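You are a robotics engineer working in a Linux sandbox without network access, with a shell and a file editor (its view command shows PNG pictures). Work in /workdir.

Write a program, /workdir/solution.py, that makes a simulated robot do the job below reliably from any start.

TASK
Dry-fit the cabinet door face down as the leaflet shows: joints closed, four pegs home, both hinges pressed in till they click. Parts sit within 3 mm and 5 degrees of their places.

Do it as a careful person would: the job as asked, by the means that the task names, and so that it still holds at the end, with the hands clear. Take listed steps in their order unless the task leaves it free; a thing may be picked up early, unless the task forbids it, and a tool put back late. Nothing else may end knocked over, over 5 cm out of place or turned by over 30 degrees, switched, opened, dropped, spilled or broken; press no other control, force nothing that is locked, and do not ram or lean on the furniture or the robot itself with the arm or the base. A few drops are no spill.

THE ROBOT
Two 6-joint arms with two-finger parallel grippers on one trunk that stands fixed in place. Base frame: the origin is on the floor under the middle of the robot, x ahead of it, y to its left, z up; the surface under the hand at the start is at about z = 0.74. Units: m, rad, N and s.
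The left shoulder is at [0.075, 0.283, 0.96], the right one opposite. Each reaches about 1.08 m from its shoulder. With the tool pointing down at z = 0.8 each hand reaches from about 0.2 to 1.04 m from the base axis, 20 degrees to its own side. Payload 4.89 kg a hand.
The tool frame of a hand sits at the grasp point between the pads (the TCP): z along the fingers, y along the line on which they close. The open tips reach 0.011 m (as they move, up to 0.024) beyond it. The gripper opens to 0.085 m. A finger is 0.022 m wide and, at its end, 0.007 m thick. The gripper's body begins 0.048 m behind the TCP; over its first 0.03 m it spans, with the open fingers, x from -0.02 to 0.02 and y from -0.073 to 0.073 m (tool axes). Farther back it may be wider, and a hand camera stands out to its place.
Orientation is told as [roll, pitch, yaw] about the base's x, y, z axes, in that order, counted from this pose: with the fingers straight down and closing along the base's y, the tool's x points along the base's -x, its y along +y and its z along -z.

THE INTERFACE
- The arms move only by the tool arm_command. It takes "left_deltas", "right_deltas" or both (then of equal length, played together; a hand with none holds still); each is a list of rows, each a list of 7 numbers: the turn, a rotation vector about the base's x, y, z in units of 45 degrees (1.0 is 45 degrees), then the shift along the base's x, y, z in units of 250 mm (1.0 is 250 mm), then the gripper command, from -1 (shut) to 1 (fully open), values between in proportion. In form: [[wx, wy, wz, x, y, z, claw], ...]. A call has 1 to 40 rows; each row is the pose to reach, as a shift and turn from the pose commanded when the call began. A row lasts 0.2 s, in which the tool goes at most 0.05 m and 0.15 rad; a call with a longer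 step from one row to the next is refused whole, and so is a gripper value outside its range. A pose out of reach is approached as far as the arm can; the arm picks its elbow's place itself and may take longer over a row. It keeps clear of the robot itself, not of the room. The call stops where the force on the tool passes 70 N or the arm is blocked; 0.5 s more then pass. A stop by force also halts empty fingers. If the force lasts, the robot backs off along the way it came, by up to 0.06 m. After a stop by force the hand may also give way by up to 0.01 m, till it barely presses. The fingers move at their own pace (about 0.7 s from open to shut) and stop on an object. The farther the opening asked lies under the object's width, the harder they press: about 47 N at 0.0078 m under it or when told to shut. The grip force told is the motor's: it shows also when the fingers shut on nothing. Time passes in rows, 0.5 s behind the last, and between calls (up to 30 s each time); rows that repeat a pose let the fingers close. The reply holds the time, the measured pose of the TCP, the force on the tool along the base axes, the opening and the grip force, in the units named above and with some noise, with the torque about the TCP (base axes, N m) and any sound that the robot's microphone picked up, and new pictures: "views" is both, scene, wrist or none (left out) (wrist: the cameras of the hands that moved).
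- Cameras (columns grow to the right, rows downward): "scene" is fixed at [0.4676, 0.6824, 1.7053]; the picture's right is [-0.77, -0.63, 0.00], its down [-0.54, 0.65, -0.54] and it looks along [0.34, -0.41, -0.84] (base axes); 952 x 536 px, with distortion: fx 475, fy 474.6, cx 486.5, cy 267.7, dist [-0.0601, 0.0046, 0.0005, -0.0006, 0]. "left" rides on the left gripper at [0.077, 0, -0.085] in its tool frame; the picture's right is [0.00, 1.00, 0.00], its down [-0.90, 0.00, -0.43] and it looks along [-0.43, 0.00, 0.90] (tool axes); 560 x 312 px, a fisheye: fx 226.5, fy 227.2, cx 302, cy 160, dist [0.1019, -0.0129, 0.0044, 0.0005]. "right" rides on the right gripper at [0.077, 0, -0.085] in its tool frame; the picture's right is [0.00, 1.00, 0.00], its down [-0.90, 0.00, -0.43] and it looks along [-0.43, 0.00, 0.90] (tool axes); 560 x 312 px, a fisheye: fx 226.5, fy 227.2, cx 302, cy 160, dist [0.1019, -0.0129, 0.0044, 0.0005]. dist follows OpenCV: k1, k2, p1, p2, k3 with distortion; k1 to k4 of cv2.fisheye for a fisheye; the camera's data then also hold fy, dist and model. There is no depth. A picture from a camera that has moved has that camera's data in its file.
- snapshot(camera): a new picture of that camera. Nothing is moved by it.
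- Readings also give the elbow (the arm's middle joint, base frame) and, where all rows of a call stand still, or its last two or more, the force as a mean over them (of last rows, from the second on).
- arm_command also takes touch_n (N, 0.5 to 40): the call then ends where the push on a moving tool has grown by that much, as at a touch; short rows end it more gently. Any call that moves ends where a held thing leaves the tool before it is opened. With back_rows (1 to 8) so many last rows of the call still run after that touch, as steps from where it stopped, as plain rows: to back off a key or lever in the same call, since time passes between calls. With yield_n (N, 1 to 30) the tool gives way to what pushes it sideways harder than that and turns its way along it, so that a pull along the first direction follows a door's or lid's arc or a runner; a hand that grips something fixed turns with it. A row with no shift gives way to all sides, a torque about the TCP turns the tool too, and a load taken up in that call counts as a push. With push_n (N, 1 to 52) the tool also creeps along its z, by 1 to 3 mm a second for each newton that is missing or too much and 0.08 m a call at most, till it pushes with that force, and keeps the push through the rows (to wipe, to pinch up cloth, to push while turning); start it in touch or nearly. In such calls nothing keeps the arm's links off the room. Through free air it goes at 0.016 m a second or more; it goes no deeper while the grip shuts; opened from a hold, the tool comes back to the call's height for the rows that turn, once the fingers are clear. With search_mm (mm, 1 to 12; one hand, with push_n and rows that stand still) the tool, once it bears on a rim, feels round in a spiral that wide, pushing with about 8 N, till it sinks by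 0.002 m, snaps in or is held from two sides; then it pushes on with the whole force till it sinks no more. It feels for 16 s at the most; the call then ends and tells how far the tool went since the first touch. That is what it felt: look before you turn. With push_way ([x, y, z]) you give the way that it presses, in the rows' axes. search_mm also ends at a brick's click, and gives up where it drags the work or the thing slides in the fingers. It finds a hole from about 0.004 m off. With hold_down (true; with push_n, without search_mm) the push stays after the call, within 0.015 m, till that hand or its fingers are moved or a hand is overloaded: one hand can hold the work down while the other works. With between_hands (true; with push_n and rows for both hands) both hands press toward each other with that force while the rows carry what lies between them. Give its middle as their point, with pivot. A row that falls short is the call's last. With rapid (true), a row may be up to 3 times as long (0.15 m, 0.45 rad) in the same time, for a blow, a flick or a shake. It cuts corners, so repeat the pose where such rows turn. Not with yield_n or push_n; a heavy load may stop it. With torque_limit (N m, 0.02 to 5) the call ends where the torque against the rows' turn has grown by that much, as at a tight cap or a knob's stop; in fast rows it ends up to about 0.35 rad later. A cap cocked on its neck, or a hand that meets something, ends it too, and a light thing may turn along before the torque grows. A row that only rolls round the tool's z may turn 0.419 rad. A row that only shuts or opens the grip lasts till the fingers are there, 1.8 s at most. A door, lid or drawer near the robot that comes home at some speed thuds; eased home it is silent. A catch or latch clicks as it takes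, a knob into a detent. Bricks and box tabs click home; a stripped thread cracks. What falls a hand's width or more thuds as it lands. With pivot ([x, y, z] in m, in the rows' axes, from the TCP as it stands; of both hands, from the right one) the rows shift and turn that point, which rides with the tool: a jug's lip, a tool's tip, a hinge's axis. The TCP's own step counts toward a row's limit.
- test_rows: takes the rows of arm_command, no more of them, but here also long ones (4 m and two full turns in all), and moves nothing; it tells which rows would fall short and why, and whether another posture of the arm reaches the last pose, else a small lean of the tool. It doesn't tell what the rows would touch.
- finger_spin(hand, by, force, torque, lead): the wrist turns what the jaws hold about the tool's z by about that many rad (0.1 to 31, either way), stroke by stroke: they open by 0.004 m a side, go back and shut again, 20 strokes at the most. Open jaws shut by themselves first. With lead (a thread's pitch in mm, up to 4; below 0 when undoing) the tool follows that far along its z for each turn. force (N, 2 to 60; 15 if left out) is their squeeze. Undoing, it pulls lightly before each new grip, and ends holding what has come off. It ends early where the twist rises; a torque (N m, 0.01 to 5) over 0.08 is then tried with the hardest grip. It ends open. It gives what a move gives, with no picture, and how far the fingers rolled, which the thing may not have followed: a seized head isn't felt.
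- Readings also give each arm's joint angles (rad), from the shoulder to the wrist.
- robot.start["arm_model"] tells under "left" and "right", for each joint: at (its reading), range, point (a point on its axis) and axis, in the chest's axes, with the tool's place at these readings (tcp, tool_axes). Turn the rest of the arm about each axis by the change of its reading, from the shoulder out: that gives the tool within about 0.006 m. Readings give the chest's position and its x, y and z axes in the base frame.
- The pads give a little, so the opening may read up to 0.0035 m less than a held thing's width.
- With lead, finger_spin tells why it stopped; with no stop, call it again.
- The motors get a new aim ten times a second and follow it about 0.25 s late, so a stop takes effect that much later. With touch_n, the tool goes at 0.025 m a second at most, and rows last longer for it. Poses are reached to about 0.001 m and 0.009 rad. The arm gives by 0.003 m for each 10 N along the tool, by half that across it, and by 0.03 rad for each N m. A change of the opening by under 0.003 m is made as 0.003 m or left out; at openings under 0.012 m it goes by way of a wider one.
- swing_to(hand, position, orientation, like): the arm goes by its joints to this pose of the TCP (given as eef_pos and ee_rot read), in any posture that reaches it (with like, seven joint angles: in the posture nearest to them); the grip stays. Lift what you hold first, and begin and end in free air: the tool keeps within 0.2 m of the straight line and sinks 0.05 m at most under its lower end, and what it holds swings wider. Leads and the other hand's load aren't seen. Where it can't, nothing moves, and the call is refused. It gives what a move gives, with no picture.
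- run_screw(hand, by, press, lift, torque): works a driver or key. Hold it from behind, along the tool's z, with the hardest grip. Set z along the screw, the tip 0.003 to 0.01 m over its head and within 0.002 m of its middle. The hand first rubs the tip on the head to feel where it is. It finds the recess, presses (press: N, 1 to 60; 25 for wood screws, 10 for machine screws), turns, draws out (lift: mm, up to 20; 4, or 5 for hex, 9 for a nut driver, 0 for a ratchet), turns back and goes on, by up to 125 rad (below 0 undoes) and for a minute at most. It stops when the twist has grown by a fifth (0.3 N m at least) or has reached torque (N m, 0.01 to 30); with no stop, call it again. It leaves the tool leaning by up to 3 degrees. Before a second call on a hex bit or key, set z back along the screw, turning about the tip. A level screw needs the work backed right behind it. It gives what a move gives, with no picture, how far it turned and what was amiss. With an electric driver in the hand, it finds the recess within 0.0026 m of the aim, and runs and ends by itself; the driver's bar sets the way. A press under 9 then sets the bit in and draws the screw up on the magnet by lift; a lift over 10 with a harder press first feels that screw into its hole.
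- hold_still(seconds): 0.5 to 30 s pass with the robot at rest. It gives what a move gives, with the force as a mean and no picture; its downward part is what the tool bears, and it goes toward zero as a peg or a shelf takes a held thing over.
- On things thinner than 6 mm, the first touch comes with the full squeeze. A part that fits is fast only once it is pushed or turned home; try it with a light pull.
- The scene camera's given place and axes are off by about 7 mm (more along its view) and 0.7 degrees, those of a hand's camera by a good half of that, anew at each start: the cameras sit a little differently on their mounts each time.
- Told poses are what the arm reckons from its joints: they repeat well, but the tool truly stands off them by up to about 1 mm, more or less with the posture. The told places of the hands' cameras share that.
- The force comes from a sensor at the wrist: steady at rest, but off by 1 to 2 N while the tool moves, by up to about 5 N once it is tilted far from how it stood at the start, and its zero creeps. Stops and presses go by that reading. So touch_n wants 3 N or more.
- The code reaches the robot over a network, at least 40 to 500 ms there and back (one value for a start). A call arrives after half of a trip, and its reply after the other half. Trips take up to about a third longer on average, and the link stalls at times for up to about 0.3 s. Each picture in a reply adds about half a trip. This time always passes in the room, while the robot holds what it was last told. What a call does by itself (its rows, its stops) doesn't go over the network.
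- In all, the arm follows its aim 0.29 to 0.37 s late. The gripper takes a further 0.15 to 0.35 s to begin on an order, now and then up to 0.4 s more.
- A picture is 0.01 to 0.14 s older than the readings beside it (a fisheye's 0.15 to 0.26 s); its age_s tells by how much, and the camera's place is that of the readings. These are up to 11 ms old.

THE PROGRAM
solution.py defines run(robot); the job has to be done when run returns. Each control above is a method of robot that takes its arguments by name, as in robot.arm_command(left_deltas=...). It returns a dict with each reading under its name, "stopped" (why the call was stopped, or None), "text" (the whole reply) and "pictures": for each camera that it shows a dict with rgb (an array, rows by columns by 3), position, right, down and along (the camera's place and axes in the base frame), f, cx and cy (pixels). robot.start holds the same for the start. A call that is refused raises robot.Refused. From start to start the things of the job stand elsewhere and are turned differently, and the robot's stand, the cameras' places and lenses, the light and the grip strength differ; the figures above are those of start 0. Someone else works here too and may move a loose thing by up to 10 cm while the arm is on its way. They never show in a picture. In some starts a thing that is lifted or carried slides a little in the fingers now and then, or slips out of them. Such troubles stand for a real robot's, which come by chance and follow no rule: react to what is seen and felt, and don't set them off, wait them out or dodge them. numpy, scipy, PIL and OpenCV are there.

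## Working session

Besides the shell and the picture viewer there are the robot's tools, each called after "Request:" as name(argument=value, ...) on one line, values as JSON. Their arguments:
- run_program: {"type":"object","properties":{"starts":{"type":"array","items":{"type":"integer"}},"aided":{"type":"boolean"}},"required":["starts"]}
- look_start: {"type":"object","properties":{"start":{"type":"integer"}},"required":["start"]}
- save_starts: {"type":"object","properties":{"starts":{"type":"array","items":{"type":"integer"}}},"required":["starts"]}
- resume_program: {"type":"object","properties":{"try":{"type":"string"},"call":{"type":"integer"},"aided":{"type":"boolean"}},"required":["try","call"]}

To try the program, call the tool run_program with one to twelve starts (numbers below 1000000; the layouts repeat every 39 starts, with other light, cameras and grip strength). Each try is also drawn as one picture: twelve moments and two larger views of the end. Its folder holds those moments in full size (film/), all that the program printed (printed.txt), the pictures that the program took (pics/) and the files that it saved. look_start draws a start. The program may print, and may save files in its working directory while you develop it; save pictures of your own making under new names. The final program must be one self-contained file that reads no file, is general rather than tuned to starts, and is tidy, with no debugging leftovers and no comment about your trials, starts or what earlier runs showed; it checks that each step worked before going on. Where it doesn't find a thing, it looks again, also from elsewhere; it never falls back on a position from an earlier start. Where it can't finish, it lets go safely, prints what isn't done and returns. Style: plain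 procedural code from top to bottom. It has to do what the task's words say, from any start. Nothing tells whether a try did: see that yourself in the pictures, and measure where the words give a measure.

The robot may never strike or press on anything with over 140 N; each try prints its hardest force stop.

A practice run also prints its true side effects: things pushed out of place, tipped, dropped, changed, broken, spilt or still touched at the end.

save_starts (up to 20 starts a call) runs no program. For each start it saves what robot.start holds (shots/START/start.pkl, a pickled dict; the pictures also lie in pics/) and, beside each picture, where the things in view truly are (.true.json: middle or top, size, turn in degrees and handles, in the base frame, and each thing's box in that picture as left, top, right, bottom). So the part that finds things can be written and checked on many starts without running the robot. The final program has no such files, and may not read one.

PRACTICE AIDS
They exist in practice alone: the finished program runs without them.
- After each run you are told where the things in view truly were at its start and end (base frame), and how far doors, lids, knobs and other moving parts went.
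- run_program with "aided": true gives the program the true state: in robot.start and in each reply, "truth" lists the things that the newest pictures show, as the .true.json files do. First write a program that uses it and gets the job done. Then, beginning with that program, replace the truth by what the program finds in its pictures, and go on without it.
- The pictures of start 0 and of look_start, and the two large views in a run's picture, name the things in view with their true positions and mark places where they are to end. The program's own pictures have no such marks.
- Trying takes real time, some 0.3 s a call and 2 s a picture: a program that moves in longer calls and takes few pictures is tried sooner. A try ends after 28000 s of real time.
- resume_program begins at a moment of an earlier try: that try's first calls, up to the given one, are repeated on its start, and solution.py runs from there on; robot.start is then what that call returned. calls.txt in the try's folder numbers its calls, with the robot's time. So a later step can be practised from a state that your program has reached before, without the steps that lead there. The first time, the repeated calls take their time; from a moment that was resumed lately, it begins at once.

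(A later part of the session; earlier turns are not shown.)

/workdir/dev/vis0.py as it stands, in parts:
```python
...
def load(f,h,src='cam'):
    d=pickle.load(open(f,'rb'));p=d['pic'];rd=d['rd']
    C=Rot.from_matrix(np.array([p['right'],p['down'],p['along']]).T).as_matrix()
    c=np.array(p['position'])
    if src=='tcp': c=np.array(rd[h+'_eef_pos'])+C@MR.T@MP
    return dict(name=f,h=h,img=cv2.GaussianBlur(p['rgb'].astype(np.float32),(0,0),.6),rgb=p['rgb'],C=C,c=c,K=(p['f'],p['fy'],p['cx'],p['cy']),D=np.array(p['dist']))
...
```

View /tmp/lay0.png

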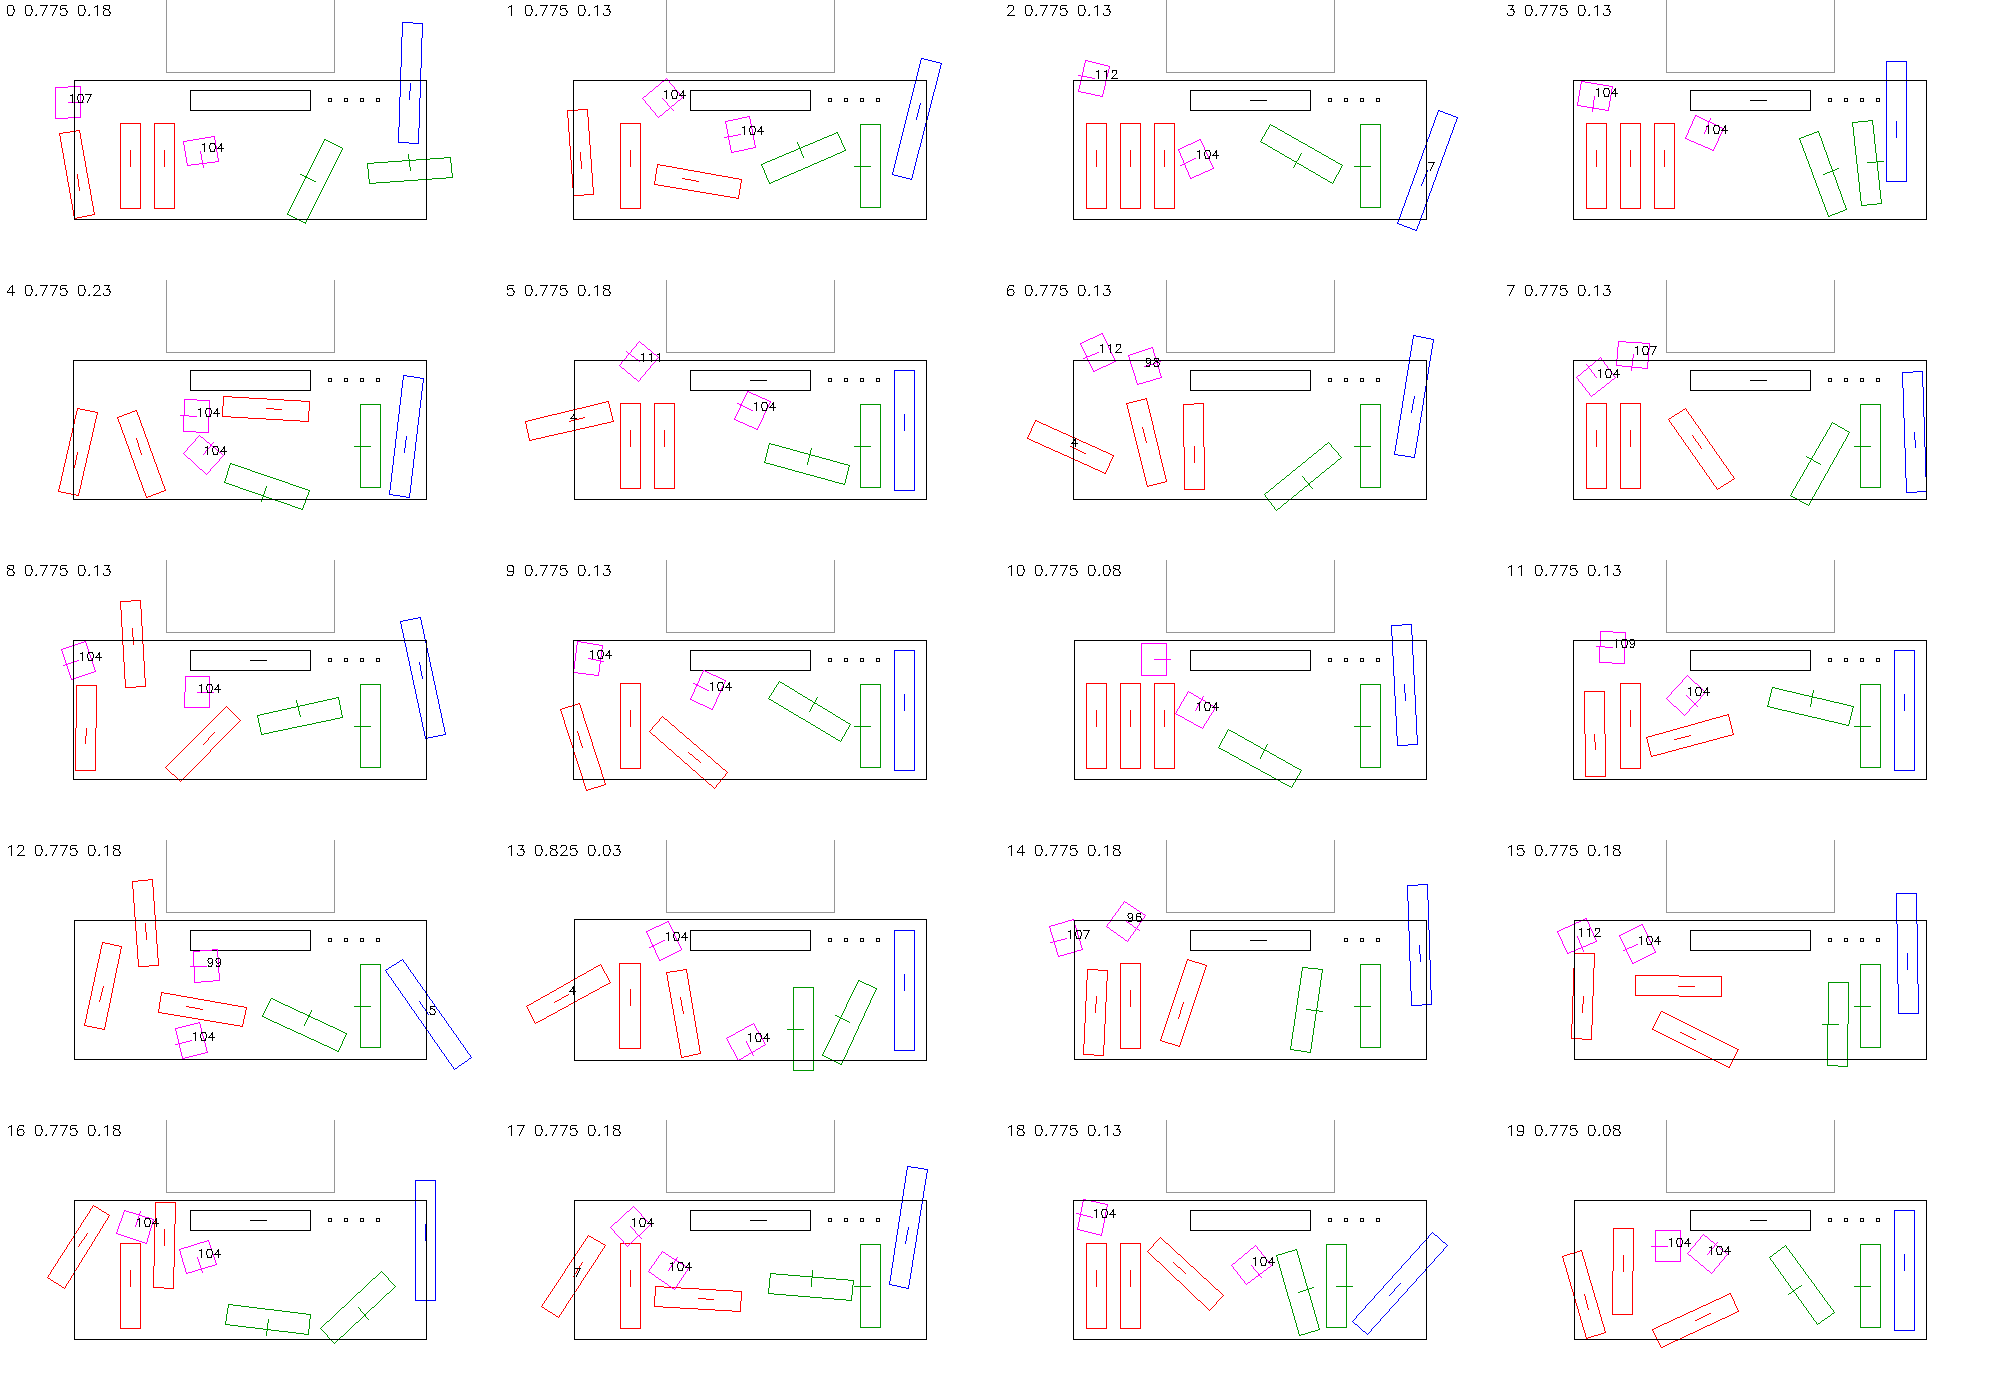

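View /tmp/lay1.png

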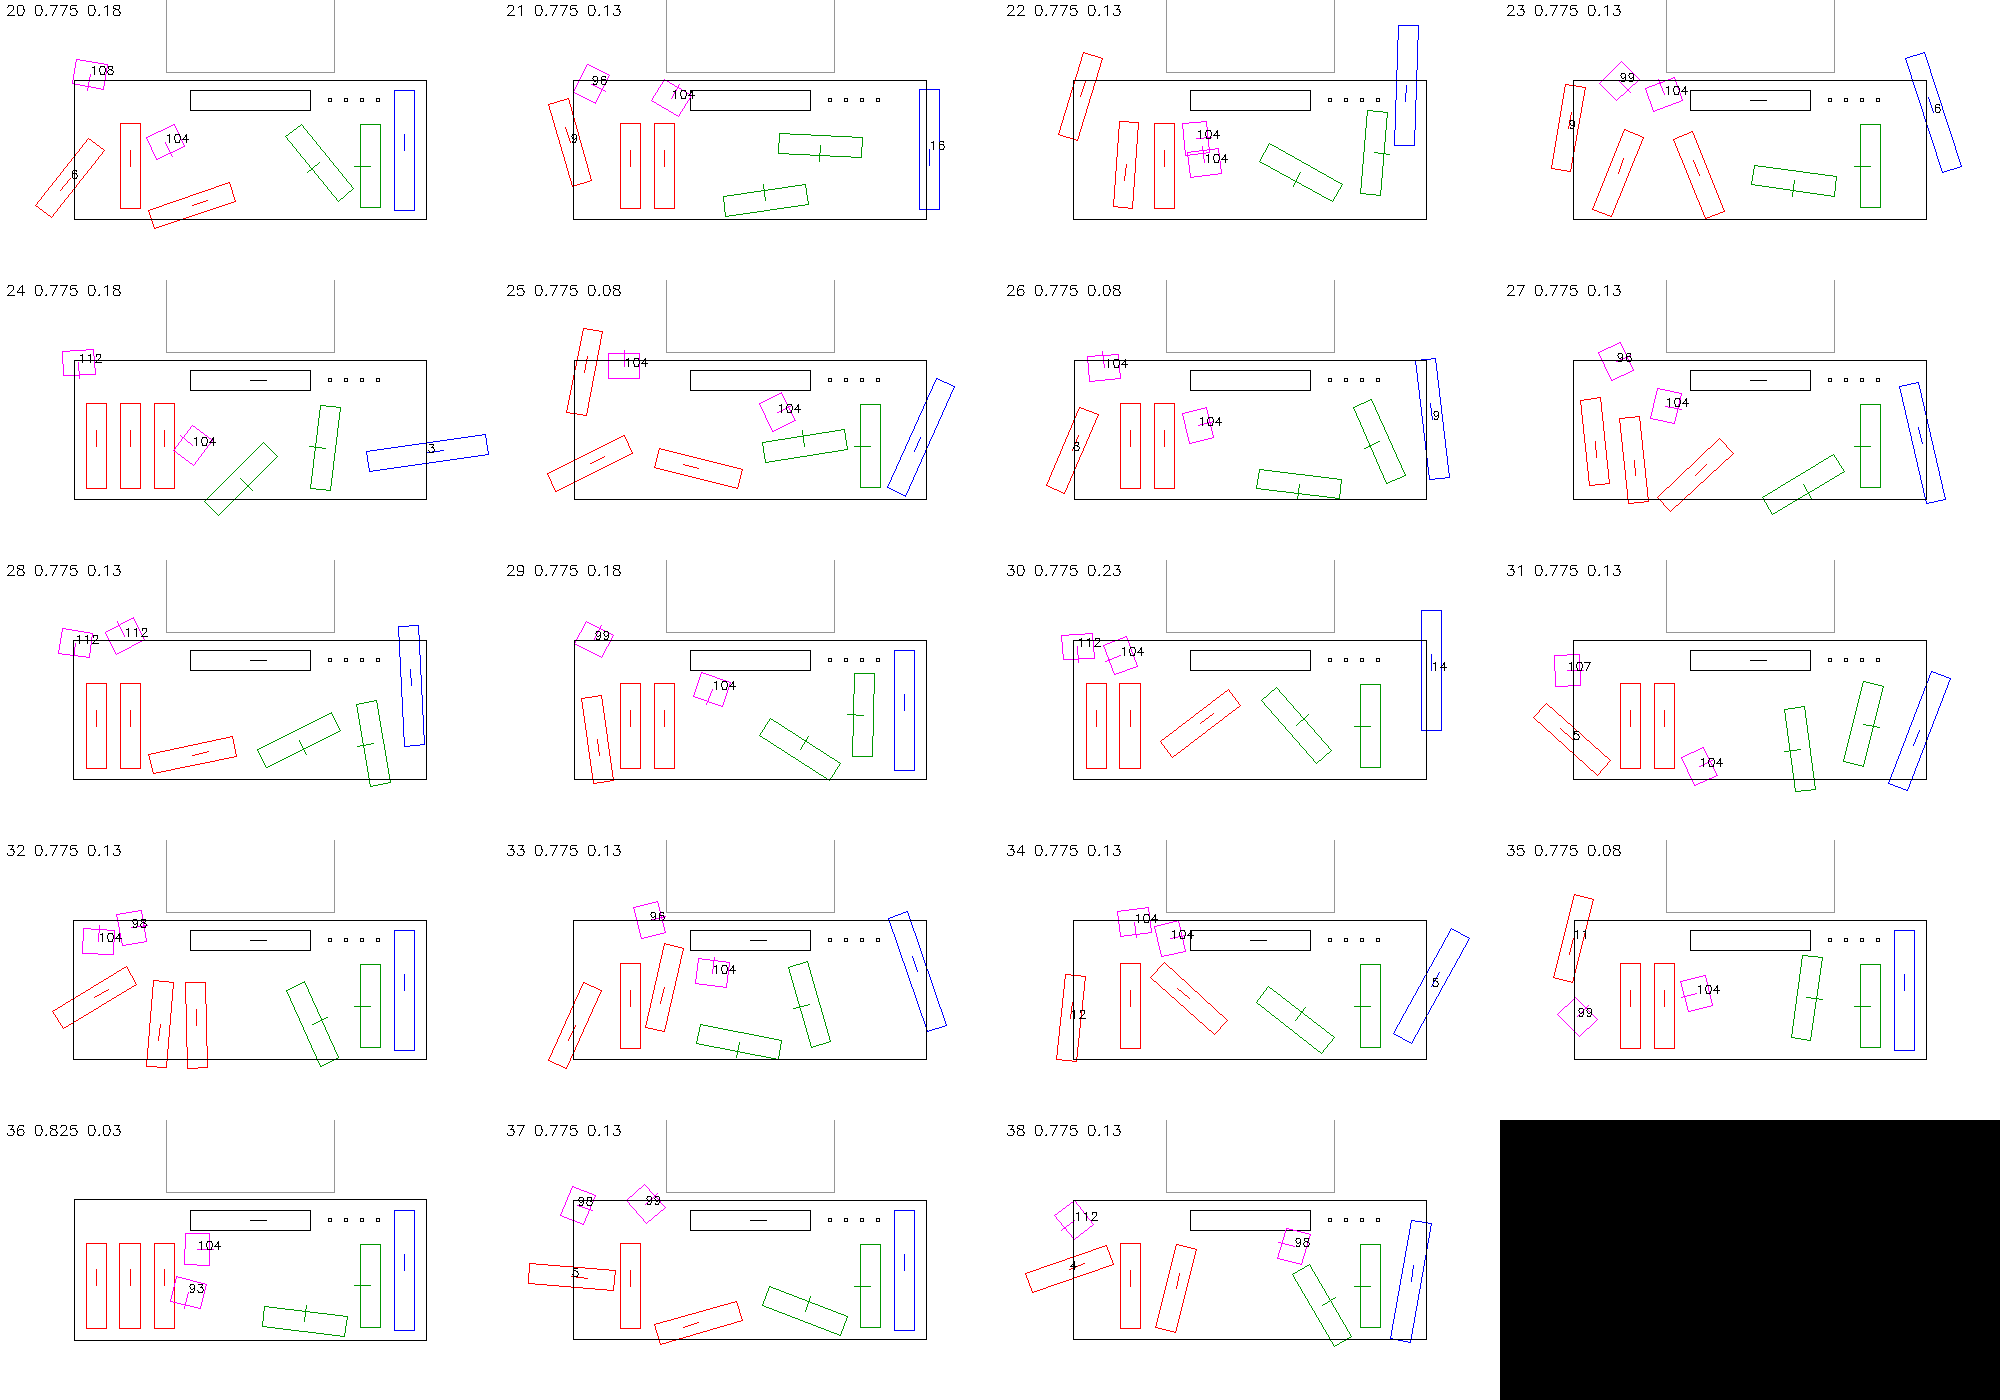

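```bash
cd /workdir; python3 -c "
import pickle,numpy as np
for s in range(0,39):
    d=pickle.load(open(f'shots/{s}/start.pkl','rb'))
    print(s,d['chest position'],d['chest axes'][0],d['left_eef_pos'],d['left_ee_rot'],d['right_eef_pos'],d['right_ee_rot'])
import pprint
pprint.pprint(d['arm_model'],width=200); print(d.keys())
"
```

```text
0 [0.0, -0.0, 0.96] [1.0, -0.0004, 0.0] [0.5789, 0.342, 1.0341] [0.0, -0.002, 0.0] [0.6244, -0.2939, 1.0709] [0.0, 0.0, -0.002]
1 [0.0001, 0.0001, 0.9602] [1.0, -0.0004, 0.0] [0.5116, 0.2293, 0.9953] [0.0, 0.0, -0.002] [0.7036, -0.3514, 0.9932] [-0.004, -0.002, 0.0]
2 [0.0, -0.0, 0.9599] [1.0, -0.0004, 0.0] [0.602, 0.2895, 1.0368] [0.0, 0.0, -0.002] [0.6269, -0.2904, 1.0042] [0.0, 0.0, 0.0]
3 [0.0001, 0.0001, 0.9601] [1.0, -0.0004, 0.0] [0.6205, 0.2181, 0.9924] [0.0, 0.002, 0.0] [0.6141, -0.3042, 1.0623] [0.0, 0.0, 0.0]
4 [-0.0, -0.0001, 0.96] [1.0, 0.0, 0.0] [0.5243, 0.1995, 1.0913] [0.0, 0.0, 0.002] [0.5269, -0.1912, 1.0713] [0.0, 0.002, 0.0]
5 [-0.0002, -0.0, 0.9602] [1.0, -0.0004, 0.0] [0.6613, 0.3196, 1.0346] [0.0, 0.0, -0.002] [0.7009, -0.323, 1.0287] [-0.002, 0.0, -0.002]
6 [0.0, -0.0002, 0.96] [1.0, 0.0, 0.0] [0.5356, 0.1653, 1.0574] [0.0, 0.0, 0.0] [0.5697, -0.3174, 1.0004] [0.0, 0.0, 0.0]
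7 [-0.0001, -0.0, 0.96] [1.0, -0.0004, 0.0] [0.6849, 0.258, 1.0303] [0.0, 0.0, 0.0] [0.5114, -0.229, 1.0463] [0.0, 0.0, -0.002]
8 [-0.0001, 0.0, 0.96] [1.0, -0.0004, 0.0] [0.6082, 0.1729, 1.078] [-0.002, 0.0, 0.0] [0.7097, -0.3828, 1.0206] [-0.002, -0.002, 0.002]
9 [-0.0, 0.0001, 0.9599] [1.0, 0.0, 0.0] [0.5488, 0.2607, 1.0155] [-0.001, 0.002, 0.0] [0.5973, -0.3068, 1.0046] [0.0, 0.0, 0.0]
10 [0.0002, -0.0, 0.9601] [1.0, -0.0004, 0.0] [0.535, 0.1678, 1.0861] [-0.002, -0.002, -0.002] [0.6482, -0.3802, 1.023] [-0.002, 0.0, 0.0]
11 [0.0002, -0.0001, 0.96] [1.0, -0.0004, 0.0] [0.5333, 0.1719, 1.0504] [0.0, 0.0, 0.0] [0.614, -0.2576, 1.0254] [0.0, 0.0, -0.002]
12 [0.0003, -0.0001, 0.9601] [1.0, -0.0004, 0.0] [0.4982, 0.2565, 1.0662] [0.0, 0.002, 0.0] [0.6541, -0.2896, 1.0711] [0.0, -0.002, -0.002]
13 [-0.0, -0.0001, 0.96] [1.0, -0.0004, 0.0] [0.5519, 0.0974, 1.0411] [0.0, 0.0, 0.0] [0.6074, -0.2955, 1.0723] [0.0, 0.0, 0.0]
14 [-0.0, -0.0001, 0.96] [1.0, -0.0004, 0.0] [0.6418, 0.2297, 1.0121] [0.0, 0.0, 0.0] [0.6498, -0.2574, 1.0874] [0.0, 0.0, 0.0]
15 [0.0001, -0.0002, 0.96] [1.0, -0.0004, 0.0] [0.5139, 0.2235, 1.0675] [0.0, 0.0, 0.0] [0.562, -0.2365, 1.0566] [0.0, -0.002, -0.004]
16 [-0.0, -0.0001, 0.96] [1.0, -0.0004, 0.0] [0.6474, 0.2315, 1.0067] [0.0, 0.0, 0.0] [0.7135, -0.3092, 0.99] [-0.002, -0.002, 0.0]
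17 [0.0001, -0.0002, 0.9599] [1.0, -0.0004, 0.0] [0.6324, 0.2782, 1.0456] [0.0, 0.0, 0.0] [0.5681, -0.2576, 0.9906] [0.0, 0.0, -0.003]
18 [0.0, 0.0, 0.9598] [1.0, -0.0004, 0.0] [0.5924, 0.2366, 1.0815] [0.0, 0.0, 0.0] [0.6409, -0.3254, 1.0512] [0.0, 0.0, 0.0]
19 [0.0001, -0.0001, 0.96] [1.0, -0.0004, 0.0] [0.6619, 0.1824, 1.031] [0.0, 0.0, -0.002] [0.6878, -0.3937, 1.0197] [-0.002, 0.0, -0.002]
20 [0.0, 0.0, 0.9599] [1.0, -0.0004, 0.0] [0.5248, 0.1972, 1.0345] [0.0, 0.0, 0.0] [0.5974, -0.2038, 1.0792] [0.0, 0.0, -0.002]
21 [-0.0002, -0.0001, 0.9599] [1.0, -0.0004, 0.0] [0.5293, 0.1845, 1.0244] [0.0, 0.0, -0.002] [0.5939, -0.2348, 1.074] [0.0, 0.0, 0.0]
22 [-0.0, -0.0001, 0.9598] [1.0, -0.0004, 0.0] [0.5216, 0.2038, 1.0353] [-0.002, 0.0, -0.002] [0.5321, -0.1762, 1.0015] [0.0, 0.0, -0.002]
23 [-0.0001, -0.0001, 0.9601] [1.0, -0.0004, 0.0] [0.6122, 0.2805, 1.0599] [0.0, -0.002, 0.0] [0.5997, -0.2585, 1.0916] [0.0, 0.0, -0.002]
24 [0.0001, -0.0001, 0.96] [1.0, -0.0004, 0.0] [0.6713, 0.276, 1.0633] [-0.002, 0.0, 0.0] [0.5075, -0.2369, 1.0527] [0.0, 0.0, 0.0]
25 [0.0, 0.0001, 0.96] [1.0, -0.0004, 0.0] [0.5367, 0.1604, 1.0921] [0.0, 0.002, 0.0] [0.7069, -0.3129, 1.0212] [0.0, 0.002, -0.002]
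26 [-0.0001, 0.0001, 0.9601] [1.0, -0.0004, 0.0] [0.6168, 0.1976, 1.0884] [0.0, -0.002, -0.002] [0.6293, -0.2647, 1.0865] [0.0, 0.0, -0.002]
27 [-0.0001, 0.0001, 0.96] [1.0, -0.0004, 0.0] [0.5953, 0.2516, 0.9982] [0.0, -0.002, 0.0] [0.6566, -0.2551, 1.0665] [0.0, 0.0, 0.0]
28 [0.0001, 0.0, 0.9601] [1.0, -0.0004, 0.0] [0.7146, 0.3335, 0.996] [0.0, -0.002, 0.003] [0.67, -0.34, 1.0571] [0.0, 0.0, 0.0]
29 [-0.0001, 0.0001, 0.96] [1.0, -0.0004, 0.0] [0.5234, 0.201, 1.0346] [0.0, -0.002, -0.001] [0.6384, -0.1779, 0.9983] [0.0, 0.0, 0.0]
30 [0.0, 0.0001, 0.96] [1.0, -0.0004, 0.0] [0.5139, 0.2234, 1.0216] [0.0, 0.0, -0.002] [0.6147, -0.2492, 1.0622] [0.003, 0.002, -0.004]
31 [-0.0, 0.0001, 0.96] [1.0, -0.0004, 0.0] [0.6642, 0.2414, 1.0622] [0.0, 0.0, 0.0] [0.5842, -0.205, 1.0052] [0.0, 0.0, 0.0]
32 [-0.0001, -0.0001, 0.9599] [1.0, -0.0004, 0.0] [0.6438, 0.1874, 1.0516] [0.0, 0.0, 0.0] [0.6901, -0.2879, 1.0219] [0.0, 0.0, 0.0]
33 [-0.0, 0.0, 0.96] [1.0, -0.0004, 0.0] [0.6719, 0.2875, 1.0608] [0.0, 0.0, 0.0] [0.5251, -0.197, 0.9977] [0.0, 0.0, 0.0]
34 [-0.0002, -0.0, 0.96] [1.0, -0.0004, 0.0] [0.615, 0.2741, 1.0608] [0.0, -0.002, 0.0] [0.5171, -0.2164, 1.0847] [0.002, 0.0, -0.002]
35 [0.0, -0.0001, 0.96] [1.0, 0.0, 0.0] [0.5444, 0.1315, 1.0439] [-0.002, 0.0, 0.0] [0.5732, -0.3624, 0.9981] [0.0, 0.0, 0.0]
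36 [0.0001, 0.0001, 0.9601] [1.0, -0.0004, 0.0] [0.6788, 0.2428, 1.016] [0.0, 0.0, 0.0] [0.6245, -0.3549, 1.019] [0.0, -0.002, -0.003]
37 [0.0, 0.0, 0.96] [1.0, -0.0004, 0.0] [0.5987, 0.2433, 0.998] [0.0, 0.0, 0.0] [0.6571, -0.2642, 0.9913] [0.0, 0.0, -0.002]
38 [-0.0001, -0.0001, 0.96] [1.0, -0.0004, 0.0] [0.5229, 0.2021, 1.0072] [0.0, 0.0, 0.0] [0.5866, -0.3244, 1.0683] [0.0, 0.0, 0.0]
{'left': {'at': [0.17471, 0.06039, 0.0, 1.86192, 1.92161, 1.57115, 0.17453],
          'axis': [[0.0, 0.0, -1.0], [0.1739, 0.9848, 0.0], [0.0, 0.0, 0.0], [0.1739, 0.9848, 0.0], [-0.1739, -0.9848, 0.0], [0.9848, -0.1739, -0.0007], [0.0006, -0.0004, 1.0]],
          'point': [[0.06, 0.42, 0.0], [0.036, 0.2841, 0.0], [0.036, 0.2841, 0.0], [0.0841, 0.4086, 0.4242], [0.4465, 0.3447, 0.2892], [0.4244, 0.2196, 0.2892], [0.5228, 0.2023, 0.1892]],
          'range': [[-2.96706, 2.96706], [-1.65806, 1.95477], [0.0, 0.0], [0.03491, 2.86234], [-1.15192, 4.76475], [-2.96706, 2.96706], [-3.05433, 3.05433]],
          'slides': [False, False, False, False, False, False, False],
          'tcp': [0.5227, 0.2023, 0.0471],
          'tool_axes': [[-1.0, 0.0002, 0.0006], [0.0002, 1.0, 0.0004], [-0.0006, 0.0004, -1.0]]},
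 'right': {'at': [-0.07278, 0.07802, 0.0, 1.6811, 1.75947, 1.57097, -0.07313],
           'axis': [[0.0, 0.0, 1.0], [0.0728, 0.9973, 0.0], [0.0, 0.0, 0.0], [0.0728, 0.9973, 0.0], [-0.0728, -0.9973, 0.0], [-0.9973, 0.0728, -0.0002], [0.0002, -0.0003, -1.0]],
           'point': [[0.06, -0.42, 0.0], [0.07, -0.2824, 0.0], [0.07, -0.2824, 0.0], [0.0936, -0.4154, 0.4237], [0.4776, -0.4435, 0.3503], [0.4869, -0.3168, 0.3503], [0.5866, -0.3241, 0.2503]],
           'range': [[-2.96706, 2.96706], [-1.65806, 1.95477], [0.0, 0.0], [0.03491, 2.86234], [-1.15192, 4.76475], [-2.96706, 2.96706], [-3.05433, 3.05433]],
           'slides': [False, False, False, False, False, False, False],
           'tcp': [0.5866, -0.3241, 0.1082],
           'tool_axes': [[-1.0, -0.0002, -0.0002], [-0.0002, 1.0, -0.0003], [0.0002, -0.0003, -1.0]]}}
dict_keys(['stopped', 'text', 'clock', 'left_eef_pos', 'left_ee_rot', 'left_contact_force', 'left_torque', 'left_width', 'left_finger_force', 'left_joint angles', 'left_elbow', 'right_eef_pos', 'right_ee_rot', 'right_contact_force', 'right_torque', 'right_width', 'right_finger_force', 'right_joint angles', 'right_elbow', 'chest position', 'chest axes', 'pictures', 'arm_model'])
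```

```bash
cd /workdir; cat > dev/motion0.py <<'EOF'
import numpy as np, cv2, pickle
from scipy.spatial.transform import Rotation as Rot
DOWN=np.diag([-1.,1.,-1.])
X,Y,Z=np.eye(3)
S={}
SIDE={'left':1,'right':-1}
def turn(v): return Rot.from_rotvec(v).as_matrix()
def rotvec(R): return Rot.from_matrix(R).as_rotvec()
def wrap(a): return (a+np.pi)%(2*np.pi)-np.pi
def rot(yaw=0,pitch=0,roll=0): return Rot.from_euler('xyz',[roll,pitch,yaw],degrees=True).as_matrix()@DOWN
def take(r):
    S['last']=r
    for h in SIDE:
        if h+'_eef_pos' in r:
            S[h+'p']=np.array(r[h+'_eef_pos']);S[h+'R']=Rot.from_euler('xyz',r[h+'_ee_rot']).as_matrix()@DOWN
    return r
def init(robot):
    S['robot']=robot;take(robot.start);S['leftg']=S['rightg']=1.
def posture(h,p,R):
    a=R[:,2];W=p-.242*a-[.06,.42*SIDE[h],.96]
    r=np.hypot(*W[:2]);th=np.arctan2(W[1],W[0])+SIDE[h]*np.arcsin(min(1,.134/r))
    n=np.array([-np.sin(th),np.cos(th),0]);e=np.cross(a,n);e/=np.linalg.norm(e)
    q=W-.1*e;q-=n*(q@n)
    return np.linalg.norm(q),th,np.arctan2(np.cross(-R[:,0],e)@a,-R[:,0]@e)
def reaches(h,p,R):
    d,_,q=posture(h,np.array(p),R);return d<.805 and abs(q)<2.9
def split(h,p,R):
    ax=np.cross(-Z,R[:,2]);lean=ax/(np.linalg.norm(ax)+1e-12)*np.arccos(np.clip(-R[2,2],-1,1))
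    Q=turn(-lean)@R@DOWN;th=posture(h,p,R)[1]
    return np.r_[p,lean[:2],th+wrap(np.arctan2(Q[1,0],Q[0,0])-th)]
def go(h,p=None,R=None,w=None,step=.045,hold=1,**k):
    p0,R0=S[h+'p'],S[h+'R']
    p=p0 if p is None else np.array(p,float);R=R0 if R is None else R
    if w is not None:S[h+'g']=float(np.clip(w/.085*2-1,-1,1))
    a,b=split(h,p0,R0),split(h,p,R)
    n=int(max(1,np.ceil(np.linalg.norm(p-p0)/step),np.ceil(np.linalg.norm((b-a)[3:])/.14)))
    ts=[(i+1)/n for i in range(n)]+[1]*hold
    for i in range(0,len(ts),20):
        rows=[]
        for t in ts[i:i+20]:
            s=a+(b-a)*t;Rs=turn([s[3],s[4],0])@turn(Z*s[5])@DOWN
            rows.append([*(rotvec(Rs@R0.T)/(np.pi/4)),*((s[:3]-p0)/.25),S[h+'g']])
        r=take(S['robot'].arm_command(**{h+'_deltas':rows},**k));p0,R0=s[:3],Rs
        if r['stopped']: print('STOP',r['stopped']);break
    return r
def snap(c,name):
    r=S['robot'].snapshot(camera=c);p=r['pictures'][c]
    for t in r.get('truth',[]) if isinstance(r.get('truth'),list) else []:
        S.setdefault('truth',{})[(t['name'],tuple(t['centre']))]=t
    pickle.dump(dict(pic=p,h=c,truth=r.get('truth'),rd={k:v for k,v in S['last'].items() if k not in('pictures','arm_model')}),open(name+'.pkl','wb'))
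    return r
def aimpose(target,dist,R):
    along=R@np.array([-.26,0,.966])
    return np.array(target)-along*dist-R@np.array([.077,0,-.085])
EOF
cat dev/motion0.py > solution.py; cat >> solution.py <<'EOF'
def run(robot):
    init(robot)
    go('right',[.55,-.45,1.1],rot(0))
    k=0
    for h,ys in(('left',[.2,.43,.66]),('right',[-.02,-.23,-.44])):
        pts=[(.66,y,0) for y in ys]+[(.86,y,-10) for y in ys[::-1]]
        for x,y,pt in pts:
            if not reaches(h,[x,y,1.02],rot(0,pt)): print('unreach',x,y)
            go(h,[x,y,1.02],rot(0,pt),hold=2);snap(h,f's{k:02d}');k+=1
        go(h,[.55,.5*SIDE[h],1.08],rot(0))
    T=list(S['truth'].values())
    b=np.array([t for t in T if t['name']=='door parts board'][0]['centre']);st=np.array([b[0]+.125,b[1],.768])
    for h in SIDE:
        k=0
        for yaw,pt,d in((0,-10,.26),(70,0,.26),(-70,0,.26),(0,-30,.22),(120*-SIDE[h],0,.26)):
            R=rot(yaw,pt);p=aimpose(st,d,R)
            while not reaches(h,p,R) or p[0]>st[0]-.02:
                v=p[:2]-[.06,.42*SIDE[h]];p[:2]-=.01*v/np.linalg.norm(v)
            go(h,p,R,hold=2);snap(h,f'c_{h}{k}');k+=1
        go(h,[.55,.5*SIDE[h],1.08],rot(0))
    last=None
    for i,t in enumerate(sorted([t for t in T if t['name'] in('cup hinge','grooved rail','plain stile','beadboard plank')],key=lambda t:-t['centre'][1])):
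        c=np.array(t['centre']);h='left' if c[1]>0 else 'right'
        if last and last!=h: go(last,[.55,.5*SIDE[last],1.08],rot(0))
        last=h
        for k,(yaw,pt) in enumerate(((-35,-5),(35,-5))):
            R=rot(yaw,pt);p=aimpose(c,.22,R)
            while not reaches(h,p,R):
                v=p[:2]-[.06,.42*SIDE[h]];p[:2]-=.01*v/np.linalg.norm(v)
            go(h,p,R,hold=2);snap(h,f"p{i}_{t['name'].split()[-1]}{k}")
    pickle.dump(list(S['truth'].values()),open('truth.pk','wb'))
EOF
python3 -c "
import pickle,sys
sys.path.insert(0,'dev')
from motion0 import *
d=pickle.load(open('shots/38/start.pkl','rb'));take(d)
for h in SIDE:
    print(posture(h,S[h+'p'],S[h+'R']),d[h+'_joint angles']); q=d[h+'_joint angles'][3]; print(np.sqrt(.425**2+.392**2+2*.425*.392*np.cos(q)))
d=pickle.load(open('runs/003_start2/hinge0.pkl','rb'));print(type(d['truth']),d['truth'][:1] if d['truth'] else None)
"
```

```text
(np.float64(0.4885540694364214), np.float64(-0.1749539374701531), np.float64(0.1749539374701531)) [0.175, 0.061, 0.0, 1.862, 1.922, 1.571, 0.175]
0.4884930610277466
(np.float64(0.5454986627588696), np.float64(-0.07347655357687449), np.float64(0.07347655357687449)) [-0.073, 0.079, 0.0, 1.681, 1.759, 1.571, -0.073]
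0.5455670601961746
<class 'list'> [{'name': 'plain stile', 'centre': [0.724, -0.313, 0.758], 'size': [0.3, 0.05, 0.019], 'yaw': 160.0, 'tilt': 7, 'foot_top_z': [0.74, 0.777]}]
```

```bash
cd /workdir; tail -35 solution.py
```

```text
    return r
def aimpose(target,dist,R):
    along=R@np.array([-.26,0,.966])
    return np.array(target)-along*dist-R@np.array([.077,0,-.085])
def run(robot):
    init(robot)
    go('right',[.55,-.45,1.1],rot(0))
    k=0
    for h,ys in(('left',[.2,.43,.66]),('right',[-.02,-.23,-.44])):
        pts=[(.66,y,0) for y in ys]+[(.86,y,-10) for y in ys[::-1]]
        for x,y,pt in pts:
            if not reaches(h,[x,y,1.02],rot(0,pt)): print('unreach',x,y)
            go(h,[x,y,1.02],rot(0,pt),hold=2);snap(h,f's{k:02d}');k+=1
        go(h,[.55,.5*SIDE[h],1.08],rot(0))
    T=list(S['truth'].values())
    b=np.array([t for t in T if t['name']=='door parts board'][0]['centre']);st=np.array([b[0]+.125,b[1],.768])
    for h in SIDE:
        k=0
        for yaw,pt,d in((0,-10,.26),(70,0,.26),(-70,0,.26),(0,-30,.22),(120*-SIDE[h],0,.26)):
            R=rot(yaw,pt);p=aimpose(st,d,R)
            while not reaches(h,p,R) or p[0]>st[0]-.02:
                v=p[:2]-[.06,.42*SIDE[h]];p[:2]-=.01*v/np.linalg.norm(v)
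            go(h,p,R,hold=2);snap(h,f'c_{h}{k}');k+=1
        go(h,[.55,.5*SIDE[h],1.08],rot(0))
    last=None
    for i,t in enumerate(sorted([t for t in T if t['name'] in('cup hinge','grooved rail','plain stile','beadboard plank')],key=lambda t:-t['centre'][1])):
        c=np.array(t['centre']);h='left' if c[1]>0 else 'right'
        if last and last!=h: go(last,[.55,.5*SIDE[last],1.08],rot(0))
        last=h
        for k,(yaw,pt) in enumerate(((-35,-5),(35,-5))):
            R=rot(yaw,pt);p=aimpose(c,.22,R)
            while not reaches(h,p,R):
                v=p[:2]-[.06,.42*SIDE[h]];p[:2]-=.01*v/np.linalg.norm(v)
            go(h,p,R,hold=2);snap(h,f"p{i}_{t['name'].split()[-1]}{k}")
    pickle.dump(list(S['truth'].values()),open('truth.pk','wb'))
```

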